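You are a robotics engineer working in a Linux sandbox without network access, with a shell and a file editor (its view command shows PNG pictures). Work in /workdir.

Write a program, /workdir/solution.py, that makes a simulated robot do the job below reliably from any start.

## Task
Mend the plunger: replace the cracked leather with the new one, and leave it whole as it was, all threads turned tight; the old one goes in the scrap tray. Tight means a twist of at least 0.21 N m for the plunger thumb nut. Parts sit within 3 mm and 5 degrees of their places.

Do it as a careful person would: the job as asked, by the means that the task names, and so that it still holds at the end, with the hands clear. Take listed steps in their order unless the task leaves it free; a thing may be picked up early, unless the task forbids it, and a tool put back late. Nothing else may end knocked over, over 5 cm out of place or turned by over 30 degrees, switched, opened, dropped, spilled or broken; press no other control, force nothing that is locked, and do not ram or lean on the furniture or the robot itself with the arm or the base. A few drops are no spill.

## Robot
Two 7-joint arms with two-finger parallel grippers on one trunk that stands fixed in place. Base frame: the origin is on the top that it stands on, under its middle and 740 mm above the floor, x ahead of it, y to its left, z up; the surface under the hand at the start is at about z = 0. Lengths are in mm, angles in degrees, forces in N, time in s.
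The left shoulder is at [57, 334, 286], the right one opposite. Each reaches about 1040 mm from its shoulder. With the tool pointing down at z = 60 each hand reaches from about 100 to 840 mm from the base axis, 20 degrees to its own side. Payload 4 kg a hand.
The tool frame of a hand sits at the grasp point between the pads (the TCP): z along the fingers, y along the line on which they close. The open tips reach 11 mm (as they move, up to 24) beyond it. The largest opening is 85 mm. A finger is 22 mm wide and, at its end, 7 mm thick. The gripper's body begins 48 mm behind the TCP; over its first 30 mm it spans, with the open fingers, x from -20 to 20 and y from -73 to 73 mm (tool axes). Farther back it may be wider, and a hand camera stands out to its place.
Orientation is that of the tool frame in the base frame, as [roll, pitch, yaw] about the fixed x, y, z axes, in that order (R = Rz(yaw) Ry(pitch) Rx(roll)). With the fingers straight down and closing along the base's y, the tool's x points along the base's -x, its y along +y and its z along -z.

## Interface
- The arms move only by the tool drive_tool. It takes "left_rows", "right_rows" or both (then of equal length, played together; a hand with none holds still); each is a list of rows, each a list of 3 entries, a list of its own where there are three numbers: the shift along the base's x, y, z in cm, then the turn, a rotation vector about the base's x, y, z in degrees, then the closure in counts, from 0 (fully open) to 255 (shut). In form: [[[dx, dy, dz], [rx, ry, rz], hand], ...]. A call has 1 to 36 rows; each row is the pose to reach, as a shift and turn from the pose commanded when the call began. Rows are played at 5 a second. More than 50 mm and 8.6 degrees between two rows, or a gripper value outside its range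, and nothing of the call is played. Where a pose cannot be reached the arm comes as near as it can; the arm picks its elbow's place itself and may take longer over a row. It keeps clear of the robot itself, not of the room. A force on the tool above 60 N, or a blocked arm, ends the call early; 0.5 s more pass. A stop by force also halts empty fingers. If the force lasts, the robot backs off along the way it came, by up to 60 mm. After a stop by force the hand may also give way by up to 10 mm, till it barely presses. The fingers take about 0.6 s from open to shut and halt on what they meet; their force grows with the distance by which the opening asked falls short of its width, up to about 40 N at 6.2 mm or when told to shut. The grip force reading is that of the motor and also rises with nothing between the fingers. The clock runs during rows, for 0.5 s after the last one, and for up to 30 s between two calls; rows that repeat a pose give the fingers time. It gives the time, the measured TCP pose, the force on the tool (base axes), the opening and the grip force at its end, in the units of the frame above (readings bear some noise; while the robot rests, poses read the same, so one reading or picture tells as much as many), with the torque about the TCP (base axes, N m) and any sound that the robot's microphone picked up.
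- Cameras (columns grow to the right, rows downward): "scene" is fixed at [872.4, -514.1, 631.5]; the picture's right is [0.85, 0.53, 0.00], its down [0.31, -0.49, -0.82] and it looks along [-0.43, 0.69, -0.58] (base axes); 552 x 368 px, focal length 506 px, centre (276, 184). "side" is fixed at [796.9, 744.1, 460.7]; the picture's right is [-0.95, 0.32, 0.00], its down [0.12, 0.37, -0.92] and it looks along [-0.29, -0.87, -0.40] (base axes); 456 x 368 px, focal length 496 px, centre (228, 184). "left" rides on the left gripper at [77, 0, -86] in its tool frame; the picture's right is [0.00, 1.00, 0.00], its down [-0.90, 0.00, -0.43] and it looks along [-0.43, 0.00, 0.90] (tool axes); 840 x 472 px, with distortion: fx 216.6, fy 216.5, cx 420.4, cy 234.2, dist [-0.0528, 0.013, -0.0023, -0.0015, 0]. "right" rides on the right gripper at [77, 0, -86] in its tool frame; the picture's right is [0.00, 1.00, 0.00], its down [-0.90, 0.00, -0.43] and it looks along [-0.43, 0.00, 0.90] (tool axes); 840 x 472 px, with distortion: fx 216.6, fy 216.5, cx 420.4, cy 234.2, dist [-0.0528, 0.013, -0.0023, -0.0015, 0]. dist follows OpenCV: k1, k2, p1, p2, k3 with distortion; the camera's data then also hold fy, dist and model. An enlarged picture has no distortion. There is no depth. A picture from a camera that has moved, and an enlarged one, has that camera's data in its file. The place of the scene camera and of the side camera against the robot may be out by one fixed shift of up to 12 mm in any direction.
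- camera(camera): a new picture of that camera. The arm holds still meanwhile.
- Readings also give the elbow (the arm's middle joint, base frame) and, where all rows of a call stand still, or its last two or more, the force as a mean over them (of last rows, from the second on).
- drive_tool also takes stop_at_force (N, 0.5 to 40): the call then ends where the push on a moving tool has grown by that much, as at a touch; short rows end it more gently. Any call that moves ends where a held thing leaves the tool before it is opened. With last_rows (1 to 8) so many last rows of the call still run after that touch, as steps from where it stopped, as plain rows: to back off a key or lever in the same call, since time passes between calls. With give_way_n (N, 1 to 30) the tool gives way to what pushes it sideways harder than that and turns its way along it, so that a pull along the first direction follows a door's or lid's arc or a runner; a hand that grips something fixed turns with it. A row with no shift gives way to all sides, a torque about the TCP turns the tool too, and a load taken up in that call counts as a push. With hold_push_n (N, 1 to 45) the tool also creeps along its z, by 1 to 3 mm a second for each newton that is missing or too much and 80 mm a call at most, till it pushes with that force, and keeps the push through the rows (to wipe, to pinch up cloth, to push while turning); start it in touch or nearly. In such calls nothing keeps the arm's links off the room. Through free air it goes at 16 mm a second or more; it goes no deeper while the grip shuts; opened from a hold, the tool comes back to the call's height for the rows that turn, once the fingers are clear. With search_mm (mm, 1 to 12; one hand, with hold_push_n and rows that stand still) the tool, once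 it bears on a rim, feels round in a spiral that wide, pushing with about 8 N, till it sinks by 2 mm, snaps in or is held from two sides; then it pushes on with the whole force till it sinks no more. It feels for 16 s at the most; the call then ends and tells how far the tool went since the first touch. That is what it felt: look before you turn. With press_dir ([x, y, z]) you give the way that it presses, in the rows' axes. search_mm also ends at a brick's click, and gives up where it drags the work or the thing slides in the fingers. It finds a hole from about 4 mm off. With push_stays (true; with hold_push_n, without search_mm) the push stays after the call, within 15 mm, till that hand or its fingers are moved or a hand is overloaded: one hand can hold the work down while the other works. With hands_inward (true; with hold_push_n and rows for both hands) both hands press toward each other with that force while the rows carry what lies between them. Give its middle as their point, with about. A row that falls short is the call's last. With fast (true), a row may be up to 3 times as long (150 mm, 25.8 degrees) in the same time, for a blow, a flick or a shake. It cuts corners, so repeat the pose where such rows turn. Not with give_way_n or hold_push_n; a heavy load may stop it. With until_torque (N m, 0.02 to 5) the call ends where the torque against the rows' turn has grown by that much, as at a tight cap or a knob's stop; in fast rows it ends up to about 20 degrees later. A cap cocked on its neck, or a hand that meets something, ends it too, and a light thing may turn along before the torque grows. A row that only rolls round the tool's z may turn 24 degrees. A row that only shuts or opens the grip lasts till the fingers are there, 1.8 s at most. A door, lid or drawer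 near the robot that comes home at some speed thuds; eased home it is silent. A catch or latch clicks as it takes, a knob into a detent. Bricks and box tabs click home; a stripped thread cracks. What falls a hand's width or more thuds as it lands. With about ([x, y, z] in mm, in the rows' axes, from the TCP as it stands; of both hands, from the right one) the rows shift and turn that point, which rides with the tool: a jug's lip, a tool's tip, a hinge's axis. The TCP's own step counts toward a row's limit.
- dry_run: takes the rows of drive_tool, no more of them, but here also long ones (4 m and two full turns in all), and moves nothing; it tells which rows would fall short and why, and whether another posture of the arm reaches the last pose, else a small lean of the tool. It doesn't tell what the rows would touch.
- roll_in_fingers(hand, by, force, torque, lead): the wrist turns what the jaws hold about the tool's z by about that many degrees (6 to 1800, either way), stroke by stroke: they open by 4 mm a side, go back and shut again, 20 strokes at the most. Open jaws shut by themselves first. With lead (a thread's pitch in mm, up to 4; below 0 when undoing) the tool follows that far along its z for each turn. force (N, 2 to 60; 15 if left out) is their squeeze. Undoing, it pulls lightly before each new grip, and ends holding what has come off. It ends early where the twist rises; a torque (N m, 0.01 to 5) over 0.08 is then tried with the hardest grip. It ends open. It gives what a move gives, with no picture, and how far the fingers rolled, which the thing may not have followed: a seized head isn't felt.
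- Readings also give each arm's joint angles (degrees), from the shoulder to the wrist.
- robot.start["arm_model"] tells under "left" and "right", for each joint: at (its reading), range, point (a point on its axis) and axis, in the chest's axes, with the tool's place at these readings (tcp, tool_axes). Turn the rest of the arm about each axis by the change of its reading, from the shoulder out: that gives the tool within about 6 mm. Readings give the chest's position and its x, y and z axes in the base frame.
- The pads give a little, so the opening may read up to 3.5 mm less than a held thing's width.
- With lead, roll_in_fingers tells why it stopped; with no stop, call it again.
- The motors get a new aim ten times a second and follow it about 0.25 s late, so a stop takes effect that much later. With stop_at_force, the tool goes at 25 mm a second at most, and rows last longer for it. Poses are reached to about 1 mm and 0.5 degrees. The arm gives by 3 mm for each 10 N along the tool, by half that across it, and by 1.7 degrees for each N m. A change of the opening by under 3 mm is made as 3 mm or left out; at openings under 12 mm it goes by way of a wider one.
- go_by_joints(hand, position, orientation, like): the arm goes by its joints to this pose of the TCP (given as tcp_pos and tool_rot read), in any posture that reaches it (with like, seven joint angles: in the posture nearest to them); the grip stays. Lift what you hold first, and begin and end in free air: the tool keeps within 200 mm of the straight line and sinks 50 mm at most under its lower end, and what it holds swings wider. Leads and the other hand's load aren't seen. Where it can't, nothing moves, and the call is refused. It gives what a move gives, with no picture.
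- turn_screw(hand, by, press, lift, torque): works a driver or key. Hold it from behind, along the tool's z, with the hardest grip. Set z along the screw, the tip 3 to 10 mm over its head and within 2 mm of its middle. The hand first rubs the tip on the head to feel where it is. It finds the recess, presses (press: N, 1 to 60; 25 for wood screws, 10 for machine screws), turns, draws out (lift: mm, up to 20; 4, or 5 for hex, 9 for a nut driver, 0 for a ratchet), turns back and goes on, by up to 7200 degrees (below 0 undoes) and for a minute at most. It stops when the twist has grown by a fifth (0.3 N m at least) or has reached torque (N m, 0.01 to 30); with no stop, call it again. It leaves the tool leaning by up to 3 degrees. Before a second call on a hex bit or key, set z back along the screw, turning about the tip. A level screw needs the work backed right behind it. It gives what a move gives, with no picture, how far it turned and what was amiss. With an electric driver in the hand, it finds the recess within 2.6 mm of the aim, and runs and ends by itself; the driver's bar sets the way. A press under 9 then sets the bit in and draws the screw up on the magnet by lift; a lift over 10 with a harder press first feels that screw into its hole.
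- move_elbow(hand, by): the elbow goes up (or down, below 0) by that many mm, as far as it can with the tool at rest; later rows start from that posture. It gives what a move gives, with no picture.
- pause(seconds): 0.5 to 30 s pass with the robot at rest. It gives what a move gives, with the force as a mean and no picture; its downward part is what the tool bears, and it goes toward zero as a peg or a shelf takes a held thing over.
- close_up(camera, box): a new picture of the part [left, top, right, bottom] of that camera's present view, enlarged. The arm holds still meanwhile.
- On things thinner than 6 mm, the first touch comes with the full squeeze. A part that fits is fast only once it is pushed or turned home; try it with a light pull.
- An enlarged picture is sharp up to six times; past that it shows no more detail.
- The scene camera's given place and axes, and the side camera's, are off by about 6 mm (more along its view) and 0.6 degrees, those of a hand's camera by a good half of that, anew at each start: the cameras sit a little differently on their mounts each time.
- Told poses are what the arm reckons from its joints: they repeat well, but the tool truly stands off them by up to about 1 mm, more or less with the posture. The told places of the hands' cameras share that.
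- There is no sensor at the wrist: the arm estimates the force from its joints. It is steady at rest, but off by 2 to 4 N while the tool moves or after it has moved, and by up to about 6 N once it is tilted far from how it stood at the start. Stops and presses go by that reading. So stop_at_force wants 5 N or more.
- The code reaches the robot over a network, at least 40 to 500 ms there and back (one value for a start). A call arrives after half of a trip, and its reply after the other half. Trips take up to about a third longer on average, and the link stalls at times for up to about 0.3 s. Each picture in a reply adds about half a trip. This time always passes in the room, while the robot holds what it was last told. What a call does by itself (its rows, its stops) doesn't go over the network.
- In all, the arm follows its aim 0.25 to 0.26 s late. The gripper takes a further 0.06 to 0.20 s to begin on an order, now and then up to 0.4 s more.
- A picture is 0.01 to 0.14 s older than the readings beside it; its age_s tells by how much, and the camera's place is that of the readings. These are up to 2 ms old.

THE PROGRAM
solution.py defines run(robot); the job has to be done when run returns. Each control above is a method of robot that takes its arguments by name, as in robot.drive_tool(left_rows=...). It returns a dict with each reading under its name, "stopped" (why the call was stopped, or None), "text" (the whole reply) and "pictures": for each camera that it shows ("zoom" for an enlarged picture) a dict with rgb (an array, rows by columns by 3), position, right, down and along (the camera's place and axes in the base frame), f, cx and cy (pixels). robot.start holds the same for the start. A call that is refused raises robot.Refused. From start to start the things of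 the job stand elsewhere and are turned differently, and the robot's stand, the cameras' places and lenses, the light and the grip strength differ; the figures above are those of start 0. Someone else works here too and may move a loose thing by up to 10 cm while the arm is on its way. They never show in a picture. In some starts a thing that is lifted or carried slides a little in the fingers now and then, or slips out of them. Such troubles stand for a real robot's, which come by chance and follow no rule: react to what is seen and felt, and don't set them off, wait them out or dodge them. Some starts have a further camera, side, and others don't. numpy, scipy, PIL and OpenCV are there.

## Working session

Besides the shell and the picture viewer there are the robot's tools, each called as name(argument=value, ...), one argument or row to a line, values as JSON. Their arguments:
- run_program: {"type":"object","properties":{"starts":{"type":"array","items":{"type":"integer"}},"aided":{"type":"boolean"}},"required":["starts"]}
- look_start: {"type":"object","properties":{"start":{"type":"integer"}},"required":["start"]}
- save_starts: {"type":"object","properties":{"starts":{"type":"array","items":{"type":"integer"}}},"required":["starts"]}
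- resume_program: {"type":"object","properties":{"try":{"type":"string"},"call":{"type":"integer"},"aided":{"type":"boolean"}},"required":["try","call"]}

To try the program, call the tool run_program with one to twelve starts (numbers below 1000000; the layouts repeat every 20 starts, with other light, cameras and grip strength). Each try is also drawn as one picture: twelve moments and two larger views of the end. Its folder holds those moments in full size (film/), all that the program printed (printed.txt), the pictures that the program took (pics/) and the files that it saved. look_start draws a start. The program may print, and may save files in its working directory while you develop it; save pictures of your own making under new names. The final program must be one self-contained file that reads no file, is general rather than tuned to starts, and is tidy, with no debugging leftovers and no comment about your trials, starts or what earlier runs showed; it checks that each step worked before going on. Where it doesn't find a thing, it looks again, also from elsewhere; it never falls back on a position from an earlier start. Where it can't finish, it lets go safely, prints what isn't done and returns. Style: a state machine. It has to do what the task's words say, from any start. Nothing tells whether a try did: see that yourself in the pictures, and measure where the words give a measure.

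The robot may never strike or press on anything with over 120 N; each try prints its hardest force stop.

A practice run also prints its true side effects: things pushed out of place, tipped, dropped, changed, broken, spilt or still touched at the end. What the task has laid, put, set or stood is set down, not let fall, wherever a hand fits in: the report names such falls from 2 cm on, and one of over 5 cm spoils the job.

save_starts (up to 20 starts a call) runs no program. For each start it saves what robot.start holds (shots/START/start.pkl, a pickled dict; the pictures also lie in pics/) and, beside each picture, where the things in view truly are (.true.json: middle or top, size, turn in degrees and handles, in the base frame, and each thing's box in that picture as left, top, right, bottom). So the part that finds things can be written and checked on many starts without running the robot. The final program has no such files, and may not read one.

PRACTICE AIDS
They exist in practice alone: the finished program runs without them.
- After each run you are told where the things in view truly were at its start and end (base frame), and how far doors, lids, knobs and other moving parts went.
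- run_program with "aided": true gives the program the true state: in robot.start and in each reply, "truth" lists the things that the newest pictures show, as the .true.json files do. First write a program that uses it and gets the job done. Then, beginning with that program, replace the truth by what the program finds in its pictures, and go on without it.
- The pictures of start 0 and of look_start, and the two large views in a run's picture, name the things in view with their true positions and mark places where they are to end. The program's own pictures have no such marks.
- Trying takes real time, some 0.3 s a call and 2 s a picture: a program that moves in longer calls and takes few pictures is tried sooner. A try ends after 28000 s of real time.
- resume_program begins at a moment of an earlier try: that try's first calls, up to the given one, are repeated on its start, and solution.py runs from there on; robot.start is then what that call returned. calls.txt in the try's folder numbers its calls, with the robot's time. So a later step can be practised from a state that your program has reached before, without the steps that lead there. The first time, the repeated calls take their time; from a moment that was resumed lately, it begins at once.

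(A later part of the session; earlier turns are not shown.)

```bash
        self.taken(part, hold)
        return self.next_step()

    def fetch(self):
        """Picks up the loose part that is due."""
        part = MENDED[len(self.stack)] if self.scrapped else OLD
        place, hold, heading = self.locate(part)
        position, axes = tool_pose(hold, place, heading)
        self.close_on(part, position, axes)
        self.main.move(position + 15 * UP, pace=8)
        self.taken(part, hold)
        return self.next_step()

    def park(self):
        """Sets the held part down on a free spot of the board."""
        part, spot = self.held, self.free_spot(self.held)
        self.set_down(spot, self.choose_heading(self.hold, spot, part.width + 14)[1], part.width + 14)
        self.places[part] = spot
        return self.next_step()

    def scrap(self):
        """Sets the cracked leather down in the tray and sees that it lies there."""
        arm, opening = self.main, OLD.width + 10
        for _ in range(5):
            tray = self.places[TRAY]
            spot = Place(tray.foot + TRAY_FLOOR * UP)
            heading = self.choose_heading(self.hold, spot, opening)[1]
            position, axes = tool_pose(self.hold, Place(at_height(spot.foot, FLYING)), heading)
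            self.travel(position - (self.ASIDE + 15) * direction(heading), axes)
            fit = arm.view(tray.foot + 15 * UP, 95).find(TRAY.shape, lying_places(TRAY, tray.foot, tray.foot[2]),
                                                         30, 3, (10, 10, 4, 0, 0, 8))
            self.places[TRAY] = fit if sure(fit) else self.search(TRAY, tray.foot)
            if sure(fit) and distance(fit.foot, tray.foot) < 2:
                break
        else:
            raise Setback('the tray does not keep still')
        self.set_down(Place(fit.foot + TRAY_FLOOR * UP), heading, opening)
        self.places[OLD] = spot
        self.check_scrap()
        return self.next_step()

    def fit(self):
        """Puts the held part on the stud: leather and spreader down to their seats, the nut onto its thread."""
        arm, part = self.main, self.held
        self.check_hold()
        if part is NUT and not self.held_squarely():
            return self.park
        heading = self.choose_heading(self.hold, Place(self.stud + part.seat * UP), part.width + 12)[1]
        position, axes = tool_pose(self.hold, Place(at_height(self.stud, FLYING)), heading)
        self.travel(position - self.ASIDE * direction(heading), axes)
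        if not self.see_plunger():
            raise Setback('the plunger does not look as it should')
        for _ in range(4):
            hold = self.hold
            arm.settle(*tool_pose(hold, Place(self.stud + (STUD_TOP + 5) * UP), heading))
            self.check_hold()
            if distance(self.hold.foot, hold.foot) < 0.6:
                break
        if part is NUT and not self.held_squarely():
            return self.park
        seat = self.stud + (THREAD_START if part is NUT else part.seat) * UP
        position, axes = tool_pose(self.hold, Place(seat), heading)
        for force in (6,) if part is NUT else (8, 14):
            arm.move(position - 4 * UP, axes, pace=1.5 if part is NUT else 3, stop_at_force=force)
            short = arm.pose()[0][2] - position[2]
            if short < 1.8:
                break
        else:
            raise Setback(f'the {part.name} stopped {short:.0f} mm above its seat')
        self.stack, self.held = self.stack + (part,), None
        if part is NUT:
            return self.screw_down
        arm.grip(part.width + 14)
        self.rise()
        self.check_stack()
        return self.next_step()

    def tighten(self):
        """Takes up a nut that stands on its thread already."""
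        self.take_hold_of_nut()
        return self.screw_down

    def screw_down(self):
        """Runs the nut down its thread, then turns it on in short strokes till the twist is ample."""
        arm = self.main
        for _ in range(8):
            stopped = arm.roll(1800, force=20, torque=0.3)
            lift = self.centre_on_nut()
            if 'twist' in stopped and lift < 2:
                break
        else:
            raise Setback('the nut does not run down its thread')
        axes = tool_axes(arm.bearing(self.stud) + 30)
        arm.move(axes=axes)
        self.centre_on_nut()
        twist = 0.
        for _ in range(8):
            arm.grip(NUT.shut)
            if not arm.holds(NUT):
                raise Setback('the fingers missed the nut')
            arm.move(axes=turn(-7.4 * UP) @ arm.aim[1])
            loaded = arm.read('ft_torque')[2]
            arm.grip(NUT.width + 9)
            twist = max(twist, loaded - arm.read('ft_torque')[2])
            if twist >= TWIST_WANTED:
                break
        if twist < TWIST_NEEDED + 0.03:
            raise Setback(f'the nut took a twist of only {twist:.2f} N m')
        self.tight = True
        arm.grip(NUT.width + 20)
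        self.rise()
        return self.next_step()

    def inspect(self):
        """Sees that the plunger is whole and the cracked leather in the tray, and takes the hands away."""
        self.check_stack()
        self.check_scrap()
        for arm in self.arms:
            arm.stand_by()
        print('The plunger is mended: new leather in, nut tight, cracked leather in the scrap tray.')

    def recover(self):
        """Frees the hands and finds out where things stand."""
        if self.stud is None:
            return self.survey
        arm = self.main
        self.withdraw_helper()
        if self.held is not None and not arm.holds(self.held):
            self.places[self.held], self.held = Place(at_height(arm.pose()[0], BOARD_TOP)), None
        if self.held is None:
            arm.grip(max(arm.read('opening') + 10, 40))
        self.rise()
        self.read_stack()
        return self.next_step()

    def give_up(self):
        """Lets go as safely as it can and tells what is left undone."""
        steps = [self.withdraw_helper, self.rise]
        if self.held is not None:
            steps.append(self.park)
        elif self.main.read('grip_force') > 6:
            steps.insert(1, lambda: self.main.grip(self.main.read('opening') + 12))
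        for step in steps + [arm.stand_by for arm in self.arms]:
            try:
                step()
            except Setback as setback:
                print(f'While letting go: {setback}')
        undone = [f'the {part.name} is not fitted' for index, part in enumerate(MENDED)
                  if self.stack[:index + 1] != MENDED[:index + 1]]
        undone += ['the nut is not tight'] * (not self.tight)
        undone += ['the cracked leather is not in the scrap tray'] * (not self.scrapped)
        print('Not done: ' + ('; '.join(undone) or 'the last inspection') + '.')

    # ---- handling

    def flying_height(self, axes):
        """The TCP's height at which the fingers and their load clear everything."""
        points = hand_points(0)
        if self.held is not None:
            points = np.vstack([points, self.hold.foot + self.held.shape.points @ self.hold.axes.T])
        return FLYING - (points @ axes.T)[:, 2].min()

    def rise(self):
        position, axes = self.main.aim
        height = self.flying_height(axes)
        if position[2] < height - 1:
            self.main.move(at_height(position, height), pace=20)

    def travel(self, position, axes, opening=None):
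        """Goes to a pose, over the top of everything unless it is close by."""
        arm = self.main
        here, here_axes = arm.aim
        pace = 35 if self.held is None else 25
        if distance(here[:2], position[:2]) > 12 or np.linalg.norm(turn_vector(axes @ here_axes.T)) > 12:
            self.rise()
            if opening is not None:
                arm.set_opening(opening)
            arm.move(at_height(position, max(position[2], self.flying_height(axes))), axes, pace)
        elif opening is not None:
            arm.set_opening(opening)
        if distance(arm.aim[0], position) > 1 or opening is not None:
            arm.move(position, axes, pace)

    def close_on(self, part, position, axes):
        """Feels its way down round the part and grips it."""
        arm = self.main
        way = unit(position - arm.aim[0])
        arm.settle(position - 30 * way, axes)
        if arm.move(position, axes, pace=4, stop_at_force=8) and distance(arm.pose()[0], position) > 2.5:
            raise Setback(f'the fingers met something on their way to the {part.name}')
        arm.grip(part.shut)
        if not arm.holds(part):
            raise Setback(f'the fingers missed the {part.name}')

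    def taken(self, part, hold):
        self.held, self.hold = part, hold
        self.stack = tuple(other for other in self.stack if other is not part)
        self.places.pop(part, None)
        self.check_hold()

    def set_down(self, spot, heading, opening):
        """Lowers the held part till it stands on the spot, and lets go."""
        arm = self.main
        position, axes = tool_pose(self.hold, Place(at_height(spot.foot, spot.foot[2] + 35)), heading)
        self.travel(position, axes)
        self.check_hold()
        position, axes = tool_pose(self.hold, spot, heading)
        arm.move(position + 8 * UP, axes, pace=5, stop_at_force=10)
        touched = arm.move(position - 12 * UP, axes, pace=2, stop_at_force=6)
        if not touched or arm.pose()[0][2] > position[2] + 3:
            raise Setback(f'the {self.held.name} did not come to stand where it should')
        self.held = None
        arm.grip(opening)
        arm.move(arm.aim[0] + 35 * UP, pace=12)

    def withdraw_helper(self):
        helper = self.helper
        position, axes = helper.aim
        if position[2] < FLYING + 30:
            helper.grip(75)
            helper.move(position - 80 * axes[:, 2], pace=15)
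        if helper.aim[0][2] < 280:
            outward = unit(at_height(-axes[:, 2], 0))
            helper.move(at_height(helper.aim[0] + 100 * outward, 300), tool_axes(heading_and_tilt(axes)[0]))
        helper.stand_by()

    def take_hold_of_nut(self):
        """Brings the open fingers round the nut on the stud."""
        arm = self.main
        self.check_stack()
        arm.grip(NUT.width + 21)
        fit = arm.view(self.stud + 38 * UP, 40).find(
            NUT.shape, [Place(self.stud + (NUT.seat + lift) * UP) for lift in (0, 5, 10)], 3, 1, (1, 1, 4, 0, 0, 0))
        position, axes = tool_pose(planned_hold(NUT), Place(at_height(self.stud, fit.foot[2])), arm.bearing(self.stud))
        if arm.move(position, axes, pace=4, stop_at_force=8):
            raise Setback('the fingers met something on their way to the nut')
        arm.settle(position, axes)

    def nut_in_fingers(self):
        """The place of the nut on the stud, seen between the fingers."""
        position, axes = self.main.pose()
        expected = at_height(self.stud, (position + axes @ planned_hold(NUT).foot)[2])
        fit = self.main.view(expected + 9 * UP, 28).find(
            NUT.shape, [Place(expected + lift * UP) for lift in (-4, 0, 4)], 3, 1, (1, 1, 4, 0, 0, 0))
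        if not sure(fit, 0.35):
            raise Setback('the nut is not between the fingers')
        return fit

    def centre_on_nut(self):
        """Sets the open hand square round the nut; gives the nut's height above its seat."""
        arm = self.main
        foot = at_height(self.stud, self.nut_in_fingers().foot[2])
        arm.settle(*tool_pose(planned_hold(NUT), Place(foot), heading_and_tilt(arm.aim[1])[0]))
        return foot[2] - FLANGE - NUT.seat

    def held_squarely(self):
        """Whether the held part's axis is the tool's, as turning it needs."""
        return np.hypot(*self.hold.foot[:2]) < 1.5 and angle_between(self.hold.axes[:, 2], -UP) < 3

    # ---- planning

    def clearance(self, points, besides=None):
        """How far the points keep from the things on the table."""
        gaps = []
        for thing, place in self.places.items():
            if thing is TRAY:
                wall = np.abs(TRAY.shape.radii((points - place.foot) @ place.axes) - TRAY.shape.rim + 1.5) - 1.5
                gaps.append(np.maximum(wall, TRAY.shape.gap(place, points)))
            elif thing is BLOCK:
                set_screw = 13 * place.axes[:, 0]
                gaps += [BLOCK.shape.gap(place, points + shift) for shift in (set_screw, -set_screw)]
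            elif thing is not BOARD and thing is not besides:
                gaps.append(thing.shape.gap(place, points))
        return np.min(gaps, 0)

    def choose_heading(self, hold, place, opening, besides=None):
        """The cost and heading of the best way for the hand to stand round a part at that place."""
        arm, best = self.main, (np.inf, self.main.bearing(place.foot))
        for swing in range(-110, 111, 10):
            heading = arm.bearing(place.foot) + swing
            position, axes = tool_pose(hold, place, heading)
            points = position + hand_points(opening) @ axes.T
            gap = self.clearance(points, besides).min()
            if distance(place.foot[:2], self.stud[:2]) > 10:
                beside = np.linalg.norm(points[:, :2] - self.stud[:2], axis=1) - NEW.shape.radius
                gap = min(gap, np.maximum(beside, points[:, 2] - FLANGE - STUD_TOP - 3).min())
            stretch = max(arm.stretch(at_height(position, height), axes) for height in (position[2], FLYING + 35))
            cost = -min(gap, 15) + 0.03 * abs(swing) + 80 * abs(axes[2, 1]) + 5 * max(stretch - arm.REACH, 0)
            best = min(best, (cost, heading))
        return best

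    def choose_grasp(self, part, place, goal=None):
        """The hold and heading with which to take the part, so that it can also be brought to the goal."""
        options = []
        for lean in (0, -15, -25, 15):
            hold = planned_hold(part, lean)
            cost, heading = self.choose_heading(hold, place, part.width + 24, part)
            if goal is not None:
                cost += self.choose_heading(hold, goal, part.width + 10, part)[0]
            options.append((cost + 0.6 * abs(lean), heading, lean))
        _, heading, lean = min(options)
        return planned_hold(part, lean), heading

    def free_spot(self, part):
        """A spot on the board with room all round for the part and the fingers, not far from the plunger."""
        board, arm = self.places[BOARD], self.main
        half = BOARD.shape.core - part.shape.radius - 14
        grid = np.stack(np.meshgrid(*(np.linspace(-size, size, int(size / 4)) for size in half), [BOARD_TOP]), -1)
        spots = board.foot + grid.reshape(-1, 3) @ board.axes.T
        room = self.clearance(spots, part) - part.shape.radius
        stretch = np.linalg.norm(spots + (FLYING + 26 + arm.WRIST) * UP - arm.shoulder, axis=1)
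        score = (np.minimum(room, 45) - 0.08 * np.linalg.norm(spots - self.stud, axis=1)
                 - np.maximum(stretch - arm.REACH + 15, 0))
        return Place(spots[np.argmax(score)])

    # ---- looking

    def check_hold(self):
        """Sees that the part is still in the fingers, and how it sits there."""
        arm, part, hold = self.main, self.held, self.hold
        if not arm.holds(part):
            raise Setback(f'the {part.name} has slipped out of the fingers')
        view = arm.view(part.shape.middle(hold), part.shape.radius + 14, in_tool=True)
        places = [Place(hold.foot + slide * UP, hold.axes) for slide in (-4, 0, 4, 8)]
        fit = view.find(part.shape, places, 8, 1, (5, 1, 5, 1, 10, 0))
        if angle_between(fit.axes[:, 2], hold.axes[:, 2]) < 3:
            fit = view.refine(part.shape, Place(fit.foot, hold.axes), (5, 1, 5, 0, 0, 0), 1)
        if fit.edges < 0.3:
            raise Setback(f'the {part.name} cannot be made out in the fingers')
        self.hold = fit

    def plunger_view(self):
        return self.main.view(self.stud + 20 * UP, 48)

    def see_plunger(self, view=None):
        """Tells whether the plunger, with the parts that it should bear, is in view, and notes its place."""
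        fit = (view or self.plunger_view()).find(plunger_shape(self.stack), [Place(self.stud)], 12, 1.2,
                                                 (5, 5, 0.3, 0, 0, 0), count=2)
        if sure(fit):
            self.move_stud(fit.foot)
        return sure(fit)

    def move_stud(self, foot):
        self.stud = at_height(foot, FLANGE)
        self.places[BLOCK] = self.places[BLOCK]._replace(foot=at_height(foot, BOARD_TOP))

    def read_stack(self):
        """Looks which parts the plunger bears; if it has been moved, looks for it first."""
        arm = self.main
        stacks = {stack[:count] for stack in (AS_FOUND, MENDED) for count in range(4)}
        stacks = [stack for stack in stacks if self.held not in stack]
        for swing, search in ((0, False), (60, False), (0, True), (-60, True)):
            if search:
                self.move_stud(self.search(BLOCK, self.stud).foot)
            heading = arm.bearing(self.stud) + swing
            axes, aside = tool_axes(heading), 0 if self.held is None else self.ASIDE
            self.travel(at_height(self.stud - aside * direction(heading), self.flying_height(axes) + 4), axes)
            view = self.plunger_view()
            fits = [(view.find(plunger_shape(stack, lift), [Place(self.stud)], 30 if search else 12, 1.2,
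                               (5, 5, 0.3, 0, 0, 0), count=2), stack)
                    for stack in stacks for lift in (np.arange(0, 11, 1.5) if NUT in stack else [0])]
            fit, stack = max(fits, key=lambda entry: merit(entry[0]))
            if sure(fit):
                self.stack = stack
                self.move_stud(fit.foot)
                return
        raise Setback('the plunger cannot be made out')

    def check_stack(self):
        expected = self.stack
        self.read_stack()
        if self.stack != expected:
            raise Setback('the plunger bears ' + (', '.join(part.name for part in self.stack) or 'nothing'))

    def check_scrap(self):
        """Sees that the cracked leather lies in the tray."""
        arm, tray = self.main, self.places[TRAY]
        spot = Place(tray.foot + TRAY_FLOOR * UP)
        hold, heading = self.choose_grasp(OLD, spot)
        position, axes = tool_pose(hold, spot, heading)
        self.travel(position + 80 * UP, axes)
        fit = arm.view(spot.foot + 8 * UP, 65).find(OLD.shape, lying_places(OLD, spot.foot, spot.foot[2])[:2], 28, 1.5,
                                                    (9, 9, 4, 5, 5, 0))
        self.scrapped = sure(fit, 0.35)
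        if not self.scrapped:
            raise Setback('the cracked leather is not in the tray')

    def locate(self, part):
        """Hovers over a loose part till two looks agree; gives its place and the hold and heading to take it with."""
        arm, believed, near = self.main, self.places.get(part), None
        for _ in range(8):
            if believed is None:
                believed = self.search(part, near)
            hold, heading = self.choose_grasp(part, believed)
            position, axes = tool_pose(hold, believed, heading)
            self.travel(position + self.HOVER * believed.axes[:, 2], axes, part.width + 24)
            middle = part.shape.middle(believed)
            view = arm.view(middle, part.shape.radius + 28)
            places = [believed] + lying_places(part, middle, BOARD_TOP - 4)
            fit = view.find(part.shape, places, 28, 1.5, (9, 9, 5, 10, 10, 0), count=6)
            if not sure(fit):
                believed, near = None, middle
                continue
            if angle_between(fit.axes[:, 2], UP) < 4:
                fit = view.refine(part.shape, Place(fit.foot), (5, 5, 3, 0, 0, 0), 1)
            self.places[part] = fit
            if (believed.edges and distance(fit.foot, believed.foot) < 1.5
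                    and angle_between(fit.axes[:, 2], believed.axes[:, 2]) < 3):
                return fit, hold, heading
            believed = fit
        raise Setback(f'the {part.name} cannot be made out')

    def look_down_on(self, point, height):
        arm = self.main
        heading = arm.bearing(point)
        axes = tool_axes(heading)
        position = at_height(point - arm.camera_place[0] * direction(heading), height)
        while arm.stretch(position, axes) > arm.REACH - 10:
            position -= 10 * direction(heading)
        self.travel(position, axes)
        return arm.view(at_height(point, BOARD_TOP), 0.65 * height)

    def overviews(self, near):
        """Views of the table from one place after another."""
        board = self.places.get(BOARD)
        if near is not None:
            yield self.look_down_on(near, 240)
        if self.held is None:
            self.main.stand_by()
        for name in self.fixed_cameras:
            yield View(self.link.call('camera', camera=name)['pictures'][name])
        if board is None:
            spots = [np.array([550., across, 0.]) for across in (0, -200, 200)]
        else:
            spots = [board.foot + along * board.axes[:, 0] for along in (0, -190, 190)]
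        for spot in spots:
            yield self.look_down_on(spot, 380 if board is None else 300)

    def search(self, thing, near=None):
        """The rough place of a thing anywhere on or about the board."""
        shape, board = thing.shape, self.places.get(BOARD)
        ring = np.array([(shape.radius + 14) * direction(heading) for heading in range(0, 360, 45)])
        for view in self.overviews(near):
            def allowed(points):
                good = BOARD.shape.radii((points - board.foot) @ board.axes) < 150
                if not shape.core.any():
                    good &= view.likeness(GROUND, at_height(points[0], BOARD_TOP) + (points - points[0])[:, None] + ring) > 0.55
                    good &= np.linalg.norm((points - self.places[BLOCK].foot)[:, :2], axis=1) > 28
                return good

            if thing is BOARD:
                fit = view.find(shape, lying_places(thing, [550, 0], 0), 400, 12, (30, 30, 0, 0, 0, 5))
            elif shape.core.any():
                fit = view.find(shape, lying_places(thing, board.foot, BOARD_TOP), 400, 5, (10, 10, 0, 0, 0, 8),
                                allowed=allowed)
            else:
                fit = view.find(shape, lying_places(thing, board.foot, BOARD_TOP)[:1], 400, 2.5, (10, 10, 3, 6, 6, 0),
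                                allowed=allowed)
            if sure(fit):
                return fit._replace(edges=0.)
        raise Setback(f'the {thing.name} is nowhere to be seen')


def run(robot):
    Job(robot).run()
E
cat > dev.py <<'E'


# ======================= development hooks (not part of the final program)
import pickle as _pk, functools as _ft, traceback as _tb
_D = dict(truth={}, n=0, last=None, job=None)
_TN = {'thumb nut': 'plunger thumb nut', 'spreader': 'iron spreader', 'new leather': 'new leather', 'cracked leather': 'cracked leather', 'scrap tray': 'scrap tray'}
_log = open('log.txt', 'w')
def L(*a):
    print('%6.1f' % _D['job'].link.readings['time_s'] if _D['job'] else '', *a, file=_log); _log.flush()
def _r(a, n=1): return np.round(np.asarray(a, float), n).tolist()
_call = Link.call
def _call2(self, control, **a):
    try:
        rep = _call(self, control, **a)
    except Setback as e:
        L('  REFUSED', control, e); raise
    _D['n'] += 1
    for t in rep.get('truth') or []: _D['truth'][t['name']] = t
    extra = [s for s in rep['text'].split('\n') if s and not s.startswith(('left_', 'right_', 'chest', 'time', 'stop', 'truth', 'right joints', 'left joints', 'right mean', 'left mean', 'picture', '{', '['))]
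    if control in ('drive_tool', 'roll_in_fingers', 'go_by_joints'):
        h = a.get('hand') or ('left' if 'left_rows' in a else 'right')
        L('    #%d %s %s' % (_D['n'], control[:4], h[0]), rep[h + '_tcp_pos'], _r(rep[h + '_tool_rot'], 0), 'F', rep[h + '_contact_force'], 'Tz', rep[h + '_ft_torque'][2], 'o', rep[h + '_opening'], 'g', rep[h + '_grip_force'],
          'j', [int(x) for x in rep[h + '_joint angles']], (rep['stopped'] or '')[:150], [e[:110] for e in extra] or '')
    return rep
Link.call = _call2
_vi = View.__init__
def _vi2(self, picture, shift=(0., 0., 0.), frame=(np.zeros(3), LEVEL)):
    _vi(self, picture, shift, frame); self.n = _D['n']; self.frame = frame; self.rgb = picture['rgb']
    j = _D['job']
    _pk.dump(dict(pic={k: v for k, v in picture.items() if k != 'rgb'}, jpg=cv2.imencode('.png', picture['rgb'][:, :, ::-1])[1], shift=shift, frame=frame, truth=_D['truth'], state=_D.get('state'),
                  last={k: v for k, v in j.link.readings.items() if k not in ('pictures', 'text', 'arm_model')}), open('v%03d.pkl' % self.n, 'wb'))
View.__init__ = _vi2
_find = View.find
def _find2(self, shape, places, *a, **k):
    f = _find(self, shape, places, *a, **k)
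    th = [t for t in (NUT, SPREADER, NEW, OLD, TRAY, BOARD, BLOCK) if t.shape is shape]
    if th:
        t = _D['truth'].get(_TN.get(th[0].name)); mid = self.frame[0] + self.frame[1] @ shape.middle(f)
        L('  v%03d find' % self.n, th[0].name, _r(f.foot), 'axis', _r(f.axes[:, 2], 2), 'e%.2f c%.2f' % (f.edges, f.colour), 'err', t and _r(mid - t['centre']), t and t.get('tilt'))
    else:
        _D.setdefault('stk', []).append('%d:%.2f/%.2f' % (len(shape.sections) - 1, f.edges, f.colour))
    return f
View.find = _find2
def _wrap(name, after=None):
    f = getattr(Job, name)
    @_ft.wraps(f)
    def g(self, *a, **k):
        if after is None: _D['state'] = name; L('STATE', name, 'call', _D['n'], [p.name for p in self.stack], self.held and self.held.name)
        _D['stk'] = []
        try:
            r = f(self, *a, **k)
        except Setback as e:
            L('  SETBACK', name, e, {n: (t.get('centre'), t.get('tilt')) for n, t in _D['truth'].items() if n in _TN.values()} if after is None else '', _D['stk']); raise
        if after: after(self, r)
        return r
    setattr(Job, name, g)
for _n in 'survey gauge unscrew pull_spreader lift_leather fetch park scrap fit tighten screw_down inspect recover give_up turn_over'.split():
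    if hasattr(Job, _n): _wrap(_n)
_wrap('read_stack', lambda s, r: L('  stack', [p.name for p in s.stack], _r(s.stud), sorted(_D['stk'], key=lambda x: -float(x[2:6]) * (1 + float(x[7:])))[:6], 'shift', _r(s.main.camera_shift)))
_wrap('see_plunger', lambda s, r: L('  see', r, _r(s.stud), _D['stk']))
_wrap('check_hold', lambda s, r: L('  hold', _r(s.hold.foot), _r(s.hold.axes[:, 2], 2), 'e%.2f' % s.hold.edges))
def run(robot):
    job = Job(robot); _D['job'] = job
    try:
        job.run()
    except Exception:
        L(_tb.format_exc()); raise
    L('END', {n: (t.get('centre'), t.get('tilt'), t.get('yaw')) for n, t in _D['truth'].items()})
E
cat sol.py dev.py > solution.py && python3 -c "import sol" && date
```

```text
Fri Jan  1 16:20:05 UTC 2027
```

run_program(
  starts=[40,54,56,58,52,49],
  aided=true,
)

```text
start 40: the program ran to its end; ended at 678 s after 265 calls; force stops 0; side effects: none; picture: runs/017_start40/film.png
truly, at the start (base frame, mm): plunger body middle [547.0, 37.0, 53.0], turned 47.0 degrees; new leather middle [517.0, -135.0, 18.0], turned -40.0 degrees; iron spreader middle [543.0, 32.0, 74.0], turned 47.0 degrees; plunger thumb nut middle [543.0, 32.0, 94.0], turned 47.0 degrees; cracked leather middle [543.0, 32.0, 66.0], turned 47.0 degrees; scrap top [485.0, 225.0, 13.0], turned 92.0 degrees; plunger leaflet middle [234.0, -28.0, 133.0], turned 93.0 degrees; scrap tray middle [485.0, 225.0, 23.0], turned 92.0 degrees; plunger work board middle [522.0, 61.0, 5.0], turned 92.0 degrees
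truly, at the end (base frame, mm): plunger body middle [546.0, 37.0, 53.0], turned 47.0 degrees; new leather middle [517.0, -135.0, 18.0], turned -40.0 degrees; iron spreader middle [613.0, -58.0, 22.0], turned -175.0 degrees; plunger thumb nut middle [464.0, 108.0, 16.0], turned 46.0 degrees; cracked leather middle [449.0, -70.0, 18.0], turned 29.0 degrees; scrap top [485.0, 225.0, 13.0], turned 92.0 degrees; scrap tray middle [485.0, 225.0, 23.0], turned 92.0 degrees
Setback in "pull_spreader": stopped in row 17 (left hand): the held thing left the tool; the commanded pose is now the measured one
Setback in "park": the left hand fell short of its aim
Setback in "scrap": the cracked leather did not come to stand where it should
Setback in "scrap": the cracked leather did not come to stand where it should
Setback in "scrap": the cracked leather did not come to stand where it should
Setback in "scrap": the cracked leather did not come to stand where it should
Setback in "scrap": the cracked leather did not come to stand where it should
Setback in "scrap": the cracked leather did not come to stand where it should
Setback in "scrap": the cracked leather did not come to stand where it should
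Setback in "scrap": the cracked leather did not come to stand where it should
Setback in "scrap": the cracked leather did not come to stand where it should
Setback in "scrap": the cracked leather did not come to stand where it should
Setback in "scrap": the cracked leather did not come to stand where it should
Setback in "scrap": the cracked leather did not come to stand where it should
Setback in "scrap": the cracked leather did not come to stand where it should
Not done: the new leather is not fitted; the spreader is not fitted; the thumb nut is not fitted; the nut is not tight; the cracked leather is not in the scrap tray.

start 54: the program ran to its end; ended at 12829 s after 984 calls; force stops 0; side effects: none; picture: runs/017_start54/film.png
truly, at the start (base frame, mm): plunger body middle [622.0, -166.0, 53.0], turned 26.0 degrees; new leather middle [457.0, -87.0, 18.0], turned -127.0 degrees; iron spreader middle [616.0, -169.0, 74.0], turned 26.0 degrees; plunger thumb nut middle [616.0, -169.0, 94.0], turned 26.0 degrees; cracked leather middle [616.0, -169.0, 66.0], turned 26.0 degrees; scrap top [805.0, -138.0, 13.0], turned -1.0 degrees; plunger leaflet middle [693.0, 149.0, 133.0], turned 15.0 degrees; plunger work board middle [640.0, -166.0, 5.0], turned -1.0 degrees
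truly, at the end (base frame, mm): plunger body middle [607.0, -157.0, 53.0], turned 104.0 degrees; new leather middle [448.0, -98.0, 18.0], turned -123.0 degrees; iron spreader middle [607.0, -163.0, 75.0], turned 104.0 degrees; plunger thumb nut middle [608.0, -163.0, 103.0], turned 120.0 degrees; cracked leather middle [607.0, -163.0, 67.0], turned 104.0 degrees; scrap top [799.0, -123.0, 13.0], turned 3.0 degrees
Setback in "unscrew": the nut does not come off
Setback in "unscrew": the nut does not come off
Setback in "unscrew": the nut does not come off
Setback in "unscrew": the nut does not come off
Setback in "unscrew": the nut does not come off
Setback in "unscrew": the nut does not come off
Setback in "unscrew": the nut does not come off
Setback in "unscrew": the nut does not come off
Setback in "unscrew": the nut does not come off
Setback in "unscrew": the nut does not come off
Setback in "unscrew": the nut does not come off
Setback in "unscrew": the nut does not come off
Setback in "unscrew": the nut does not come off
Setback in "unscrew": the nut does not come off
Setback in "unscrew": the nut does not come off
Not done: the new leather is not fitted; the spreader is not fitted; the thumb nut is not fitted; the nut is not tight; the cracked leather is not in the scrap tray.

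start 56: the program ran to its end; ended at 13003 s after 971 calls; force stops 0; side effects: none; picture: runs/017_start56/film.png
truly, at the start (base frame, mm): plunger body middle [694.0, -160.0, 53.0], turned -11.0 degrees; new leather middle [521.0, -194.0, 18.0], turned -152.0 degrees; iron spreader middle [688.0, -159.0, 74.0], turned -11.0 degrees; plunger thumb nut middle [688.0, -159.0, 94.0], turned -11.0 degrees; cracked leather middle [688.0, -159.0, 66.0], turned -11.0 degrees; scrap top [832.0, -115.0, 13.0], turned 5.0 degrees; plunger leaflet middle [721.0, 151.0, 133.0], turned 0.0 degrees; plunger work board middle [670.0, -161.0, 5.0], turned 5.0 degrees; scrap tray middle [832.0, -115.0, 23.0], turned 5.0 degrees
truly, at the end (base frame, mm): plunger body middle [684.0, -148.0, 53.0], turned 89.0 degrees; new leather middle [523.0, -207.0, 18.0], turned -146.0 degrees; iron spreader middle [683.0, -155.0, 75.0], turned 89.0 degrees; plunger thumb nut middle [684.0, -155.0, 103.0], turned -103.0 degrees; cracked leather middle [683.0, -155.0, 67.0], turned 89.0 degrees; scrap top [825.0, -99.0, 13.0], turned 11.0 degrees
Setback in "unscrew": the nut does not come off
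Setback in "unscrew": the nut does not come off
Setback in "unscrew": the nut does not come off
Setback in "unscrew": the nut does not come off
Setback in "unscrew": the nut does not come off
Setback in "unscrew": the nut does not come off
Setback in "unscrew": the nut does not come off
Setback in "unscrew": the nut does not come off
Setback in "unscrew": the nut does not come off
Setback in "unscrew": the nut does not come off
Setback in "unscrew": the nut does not come off
Setback in "unscrew": the nut does not come off
Setback in "unscrew": the nut does not come off
Setback in "unscrew": the nut does not come off
Setback in "unscrew": the nut does not come off
Not done: the new leather is not fitted; the spreader is not fitted; the thumb nut is not fitted; the nut is not tight; the cracked leather is not in the scrap tray.

start 58: the program ran to its end; ended at 13152 s after 978 calls; force stops 0; side effects: none; picture: runs/017_start58/film.png
truly, at the start (base frame, mm): plunger body middle [605.0, 116.0, 53.0], turned 83.0 degrees; new leather middle [496.0, -154.0, 14.0], turned 18.0 degrees; iron spreader middle [604.0, 109.0, 74.0], turned 83.0 degrees; plunger thumb nut middle [604.0, 109.0, 94.0], turned 83.0 degrees; cracked leather middle [604.0, 109.0, 66.0], turned 83.0 degrees; scrap top [485.0, 67.0, 13.0], turned 83.0 degrees; plunger leaflet middle [246.0, -30.0, 133.0], turned 93.0 degrees; scrap tray middle [485.0, 67.0, 23.0], turned 83.0 degrees; plunger work board middle [548.0, 88.0, 5.0], turned 83.0 degrees
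truly, at the end (base frame, mm): plunger body middle [601.0, 112.0, 53.0], turned 174.0 degrees; new leather middle [502.0, -164.0, 9.0], turned 9.0 degrees; iron spreader middle [606.0, 112.0, 75.0], turned 174.0 degrees; plunger thumb nut middle [607.0, 111.0, 103.0], turned -4.0 degrees; cracked leather middle [606.0, 112.0, 67.0], turned 174.0 degrees; scrap top [482.0, 40.0, 13.0], turned 72.0 degrees
Setback in "unscrew": the nut does not come off
Setback in "unscrew": the nut does not come off
Setback in "unscrew": the nut does not come off
Setback in "unscrew": the nut does not come off
Setback in "unscrew": the nut does not come off
Setback in "unscrew": the nut does not come off
Setback in "unscrew": the nut does not come off
Setback in "unscrew": the nut does not come off
Setback in "unscrew": the nut does not come off
Setback in "unscrew": the nut does not come off
Setback in "unscrew": the nut does not come off
Setback in "unscrew": the nut does not come off
Setback in "unscrew": the nut does not come off
Setback in "unscrew": the nut does not come off
Setback in "unscrew": the nut does not come off
Not done: the new leather is not fitted; the spreader is not fitted; the thumb nut is not fitted; the nut is not tight; the cracked leather is not in the scrap tray.

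start 52: the program ran to its end; ended at 3664 s after 1087 calls; force stops 0; side effects: none; picture: runs/017_start52/film.png
truly, at the start (base frame, mm): plunger body middle [559.0, -99.0, 53.0], turned 87.0 degrees; new leather middle [386.0, -193.0, 18.0], turned 85.0 degrees; iron spreader middle [559.0, -105.0, 74.0], turned 87.0 degrees; plunger thumb nut middle [559.0, -105.0, 94.0], turned 87.0 degrees; cracked leather middle [559.0, -105.0, 66.0], turned 87.0 degrees; scrap top [411.0, -8.0, 13.0], turned -12.0 degrees; plunger work board middle [522.0, 5.0, 5.0], turned 81.0 degrees; scrap tray middle [411.0, -8.0, 23.0], turned -12.0 degrees; plunger leaflet middle [196.0, 22.0, 133.0], turned 88.0 degrees
truly, at the end (base frame, mm): plunger body middle [558.0, -99.0, 53.0], turned 96.0 degrees; new leather middle [387.0, -195.0, 18.0], turned 86.0 degrees; iron spreader middle [559.0, -105.0, 75.0], turned 96.0 degrees; plunger thumb nut middle [559.0, -105.0, 103.0], turned 109.0 degrees; cracked leather middle [559.0, -105.0, 67.0], turned 96.0 degrees; scrap top [411.0, -9.0, 13.0], turned -12.0 degrees
Setback in "unscrew": the nut does not come off
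Setback in "fetch": the cracked leather cannot be made out
Setback in "unscrew": the nut does not come off
Setback in "fetch": the cracked leather cannot be made out
Setback in "fetch": the cracked leather cannot be made out
Setback in "fetch": the cracked leather cannot be made out
Setback in "fetch": the cracked leather cannot be made out
Setback in "fetch": the cracked leather cannot be made out
Setback in "fetch": the cracked leather cannot be made out
Setback in "fetch": the cracked leather cannot be made out
Setback in "fetch": the cracked leather cannot be made out
Setback in "fetch": the cracked leather cannot be made out
Setback in "fetch": the cracked leather cannot be made out
Setback in "fetch": the cracked leather cannot be made out
Setback in "fetch": the cracked leather cannot be made out
Not done: the nut is not tight; the cracked leather is not in the scrap tray.

start 49: the program ran to its end; ended at 12977 s after 987 calls; force stops 0; side effects: none; picture: runs/017_start49/film.png
truly, at the start (base frame, mm): plunger body middle [533.0, 38.0, 53.0], turned 113.0 degrees; new leather middle [557.0, -164.0, 16.0], turned -23.0 degrees; iron spreader middle [536.0, 32.0, 74.0], turned 113.0 degrees; plunger thumb nut middle [536.0, 32.0, 94.0], turned 113.0 degrees; cracked leather middle [536.0, 32.0, 66.0], turned 113.0 degrees; scrap top [471.0, 227.0, 13.0], turned 100.0 degrees; scrap tray middle [471.0, 227.0, 23.0], turned 100.0 degrees; plunger leaflet middle [212.0, 13.0, 133.0], turned 96.0 degrees; plunger work board middle [529.0, 69.0, 5.0], turned 100.0 degrees
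truly, at the end (base frame, mm): plunger body middle [535.0, 23.0, 53.0], turned -170.0 degrees; new leather middle [573.0, -179.0, 14.0], turned -37.0 degrees; iron spreader middle [541.0, 24.0, 75.0], turned -170.0 degrees; plunger thumb nut middle [541.0, 25.0, 103.0], turned 12.0 degrees; cracked leather middle [541.0, 24.0, 67.0], turned -170.0 degrees; scrap top [461.0, 218.0, 13.0], turned 104.0 degrees; scrap tray middle [461.0, 218.0, 23.0], turned 104.0 degrees
Setback in "unscrew": the nut does not come off
Setback in "unscrew": the nut does not come off
Setback in "unscrew": the nut does not come off
Setback in "unscrew": the nut does not come off
Setback in "unscrew": the nut does not come off
Setback in "unscrew": the nut does not come off
Setback in "unscrew": the nut does not come off
Setback in "unscrew": the nut does not come off
Setback in "unscrew": the nut does not come off
Setback in "unscrew": the nut does not come off
Setback in "unscrew": the nut does not come off
Setback in "unscrew": the nut does not come off
Setback in "unscrew": the nut does not come off
Setback in "unscrew": the nut does not come off
Setback in "unscrew": the nut does not come off
Not done: the new leather is not fitted; the spreader is not fitted; the thumb nut is not fitted; the nut is not tight; the cracked leather is not in the scrap tray.
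```

```bash
cd /workdir; ls; ls runs | tail -20; wc -l sol.py dev.py; ls runs/017_start54 | head -30
```

```text
base.py
bundle.py
cols.py
dev.py
e1.py
e10.py
e2.py
e3.py
e4.py
e5.py
e6.py
e7.py
e8.py
e9.py
g1.py
g2.py
mont.py
ov.py
parts.py
parts0.py
pics
runs
shots
sol.py
solution.py
start0
summ.py
t1.py
t2.py
t3.py
tmp
vis.py
vis2.py
014_start0
015_start21
015_start24
015_start26
015_start29
015_start30
015_start32
015_start33
015_start34
015_start36
015_start37
015_start38
015_start39
016_start0
017_start40
017_start49
017_start52
017_start54
017_start56
017_start58
 1173 sol.py
   68 dev.py
 1241 total
calls.txt
film
film.png
log.txt
pics
printed.txt
solution.py
v005.pkl
v006.pkl
v007.pkl
v008.pkl
v011.pkl
v014.pkl
v018.pkl
v021.pkl
v023.pkl
v025.pkl
v032.pkl
v036.pkl
v041.pkl
v044.pkl
v047.pkl
v050.pkl
v053.pkl
v059.pkl
v062.pkl
v065.pkl
v068.pkl
v074.pkl
v080.pkl
```

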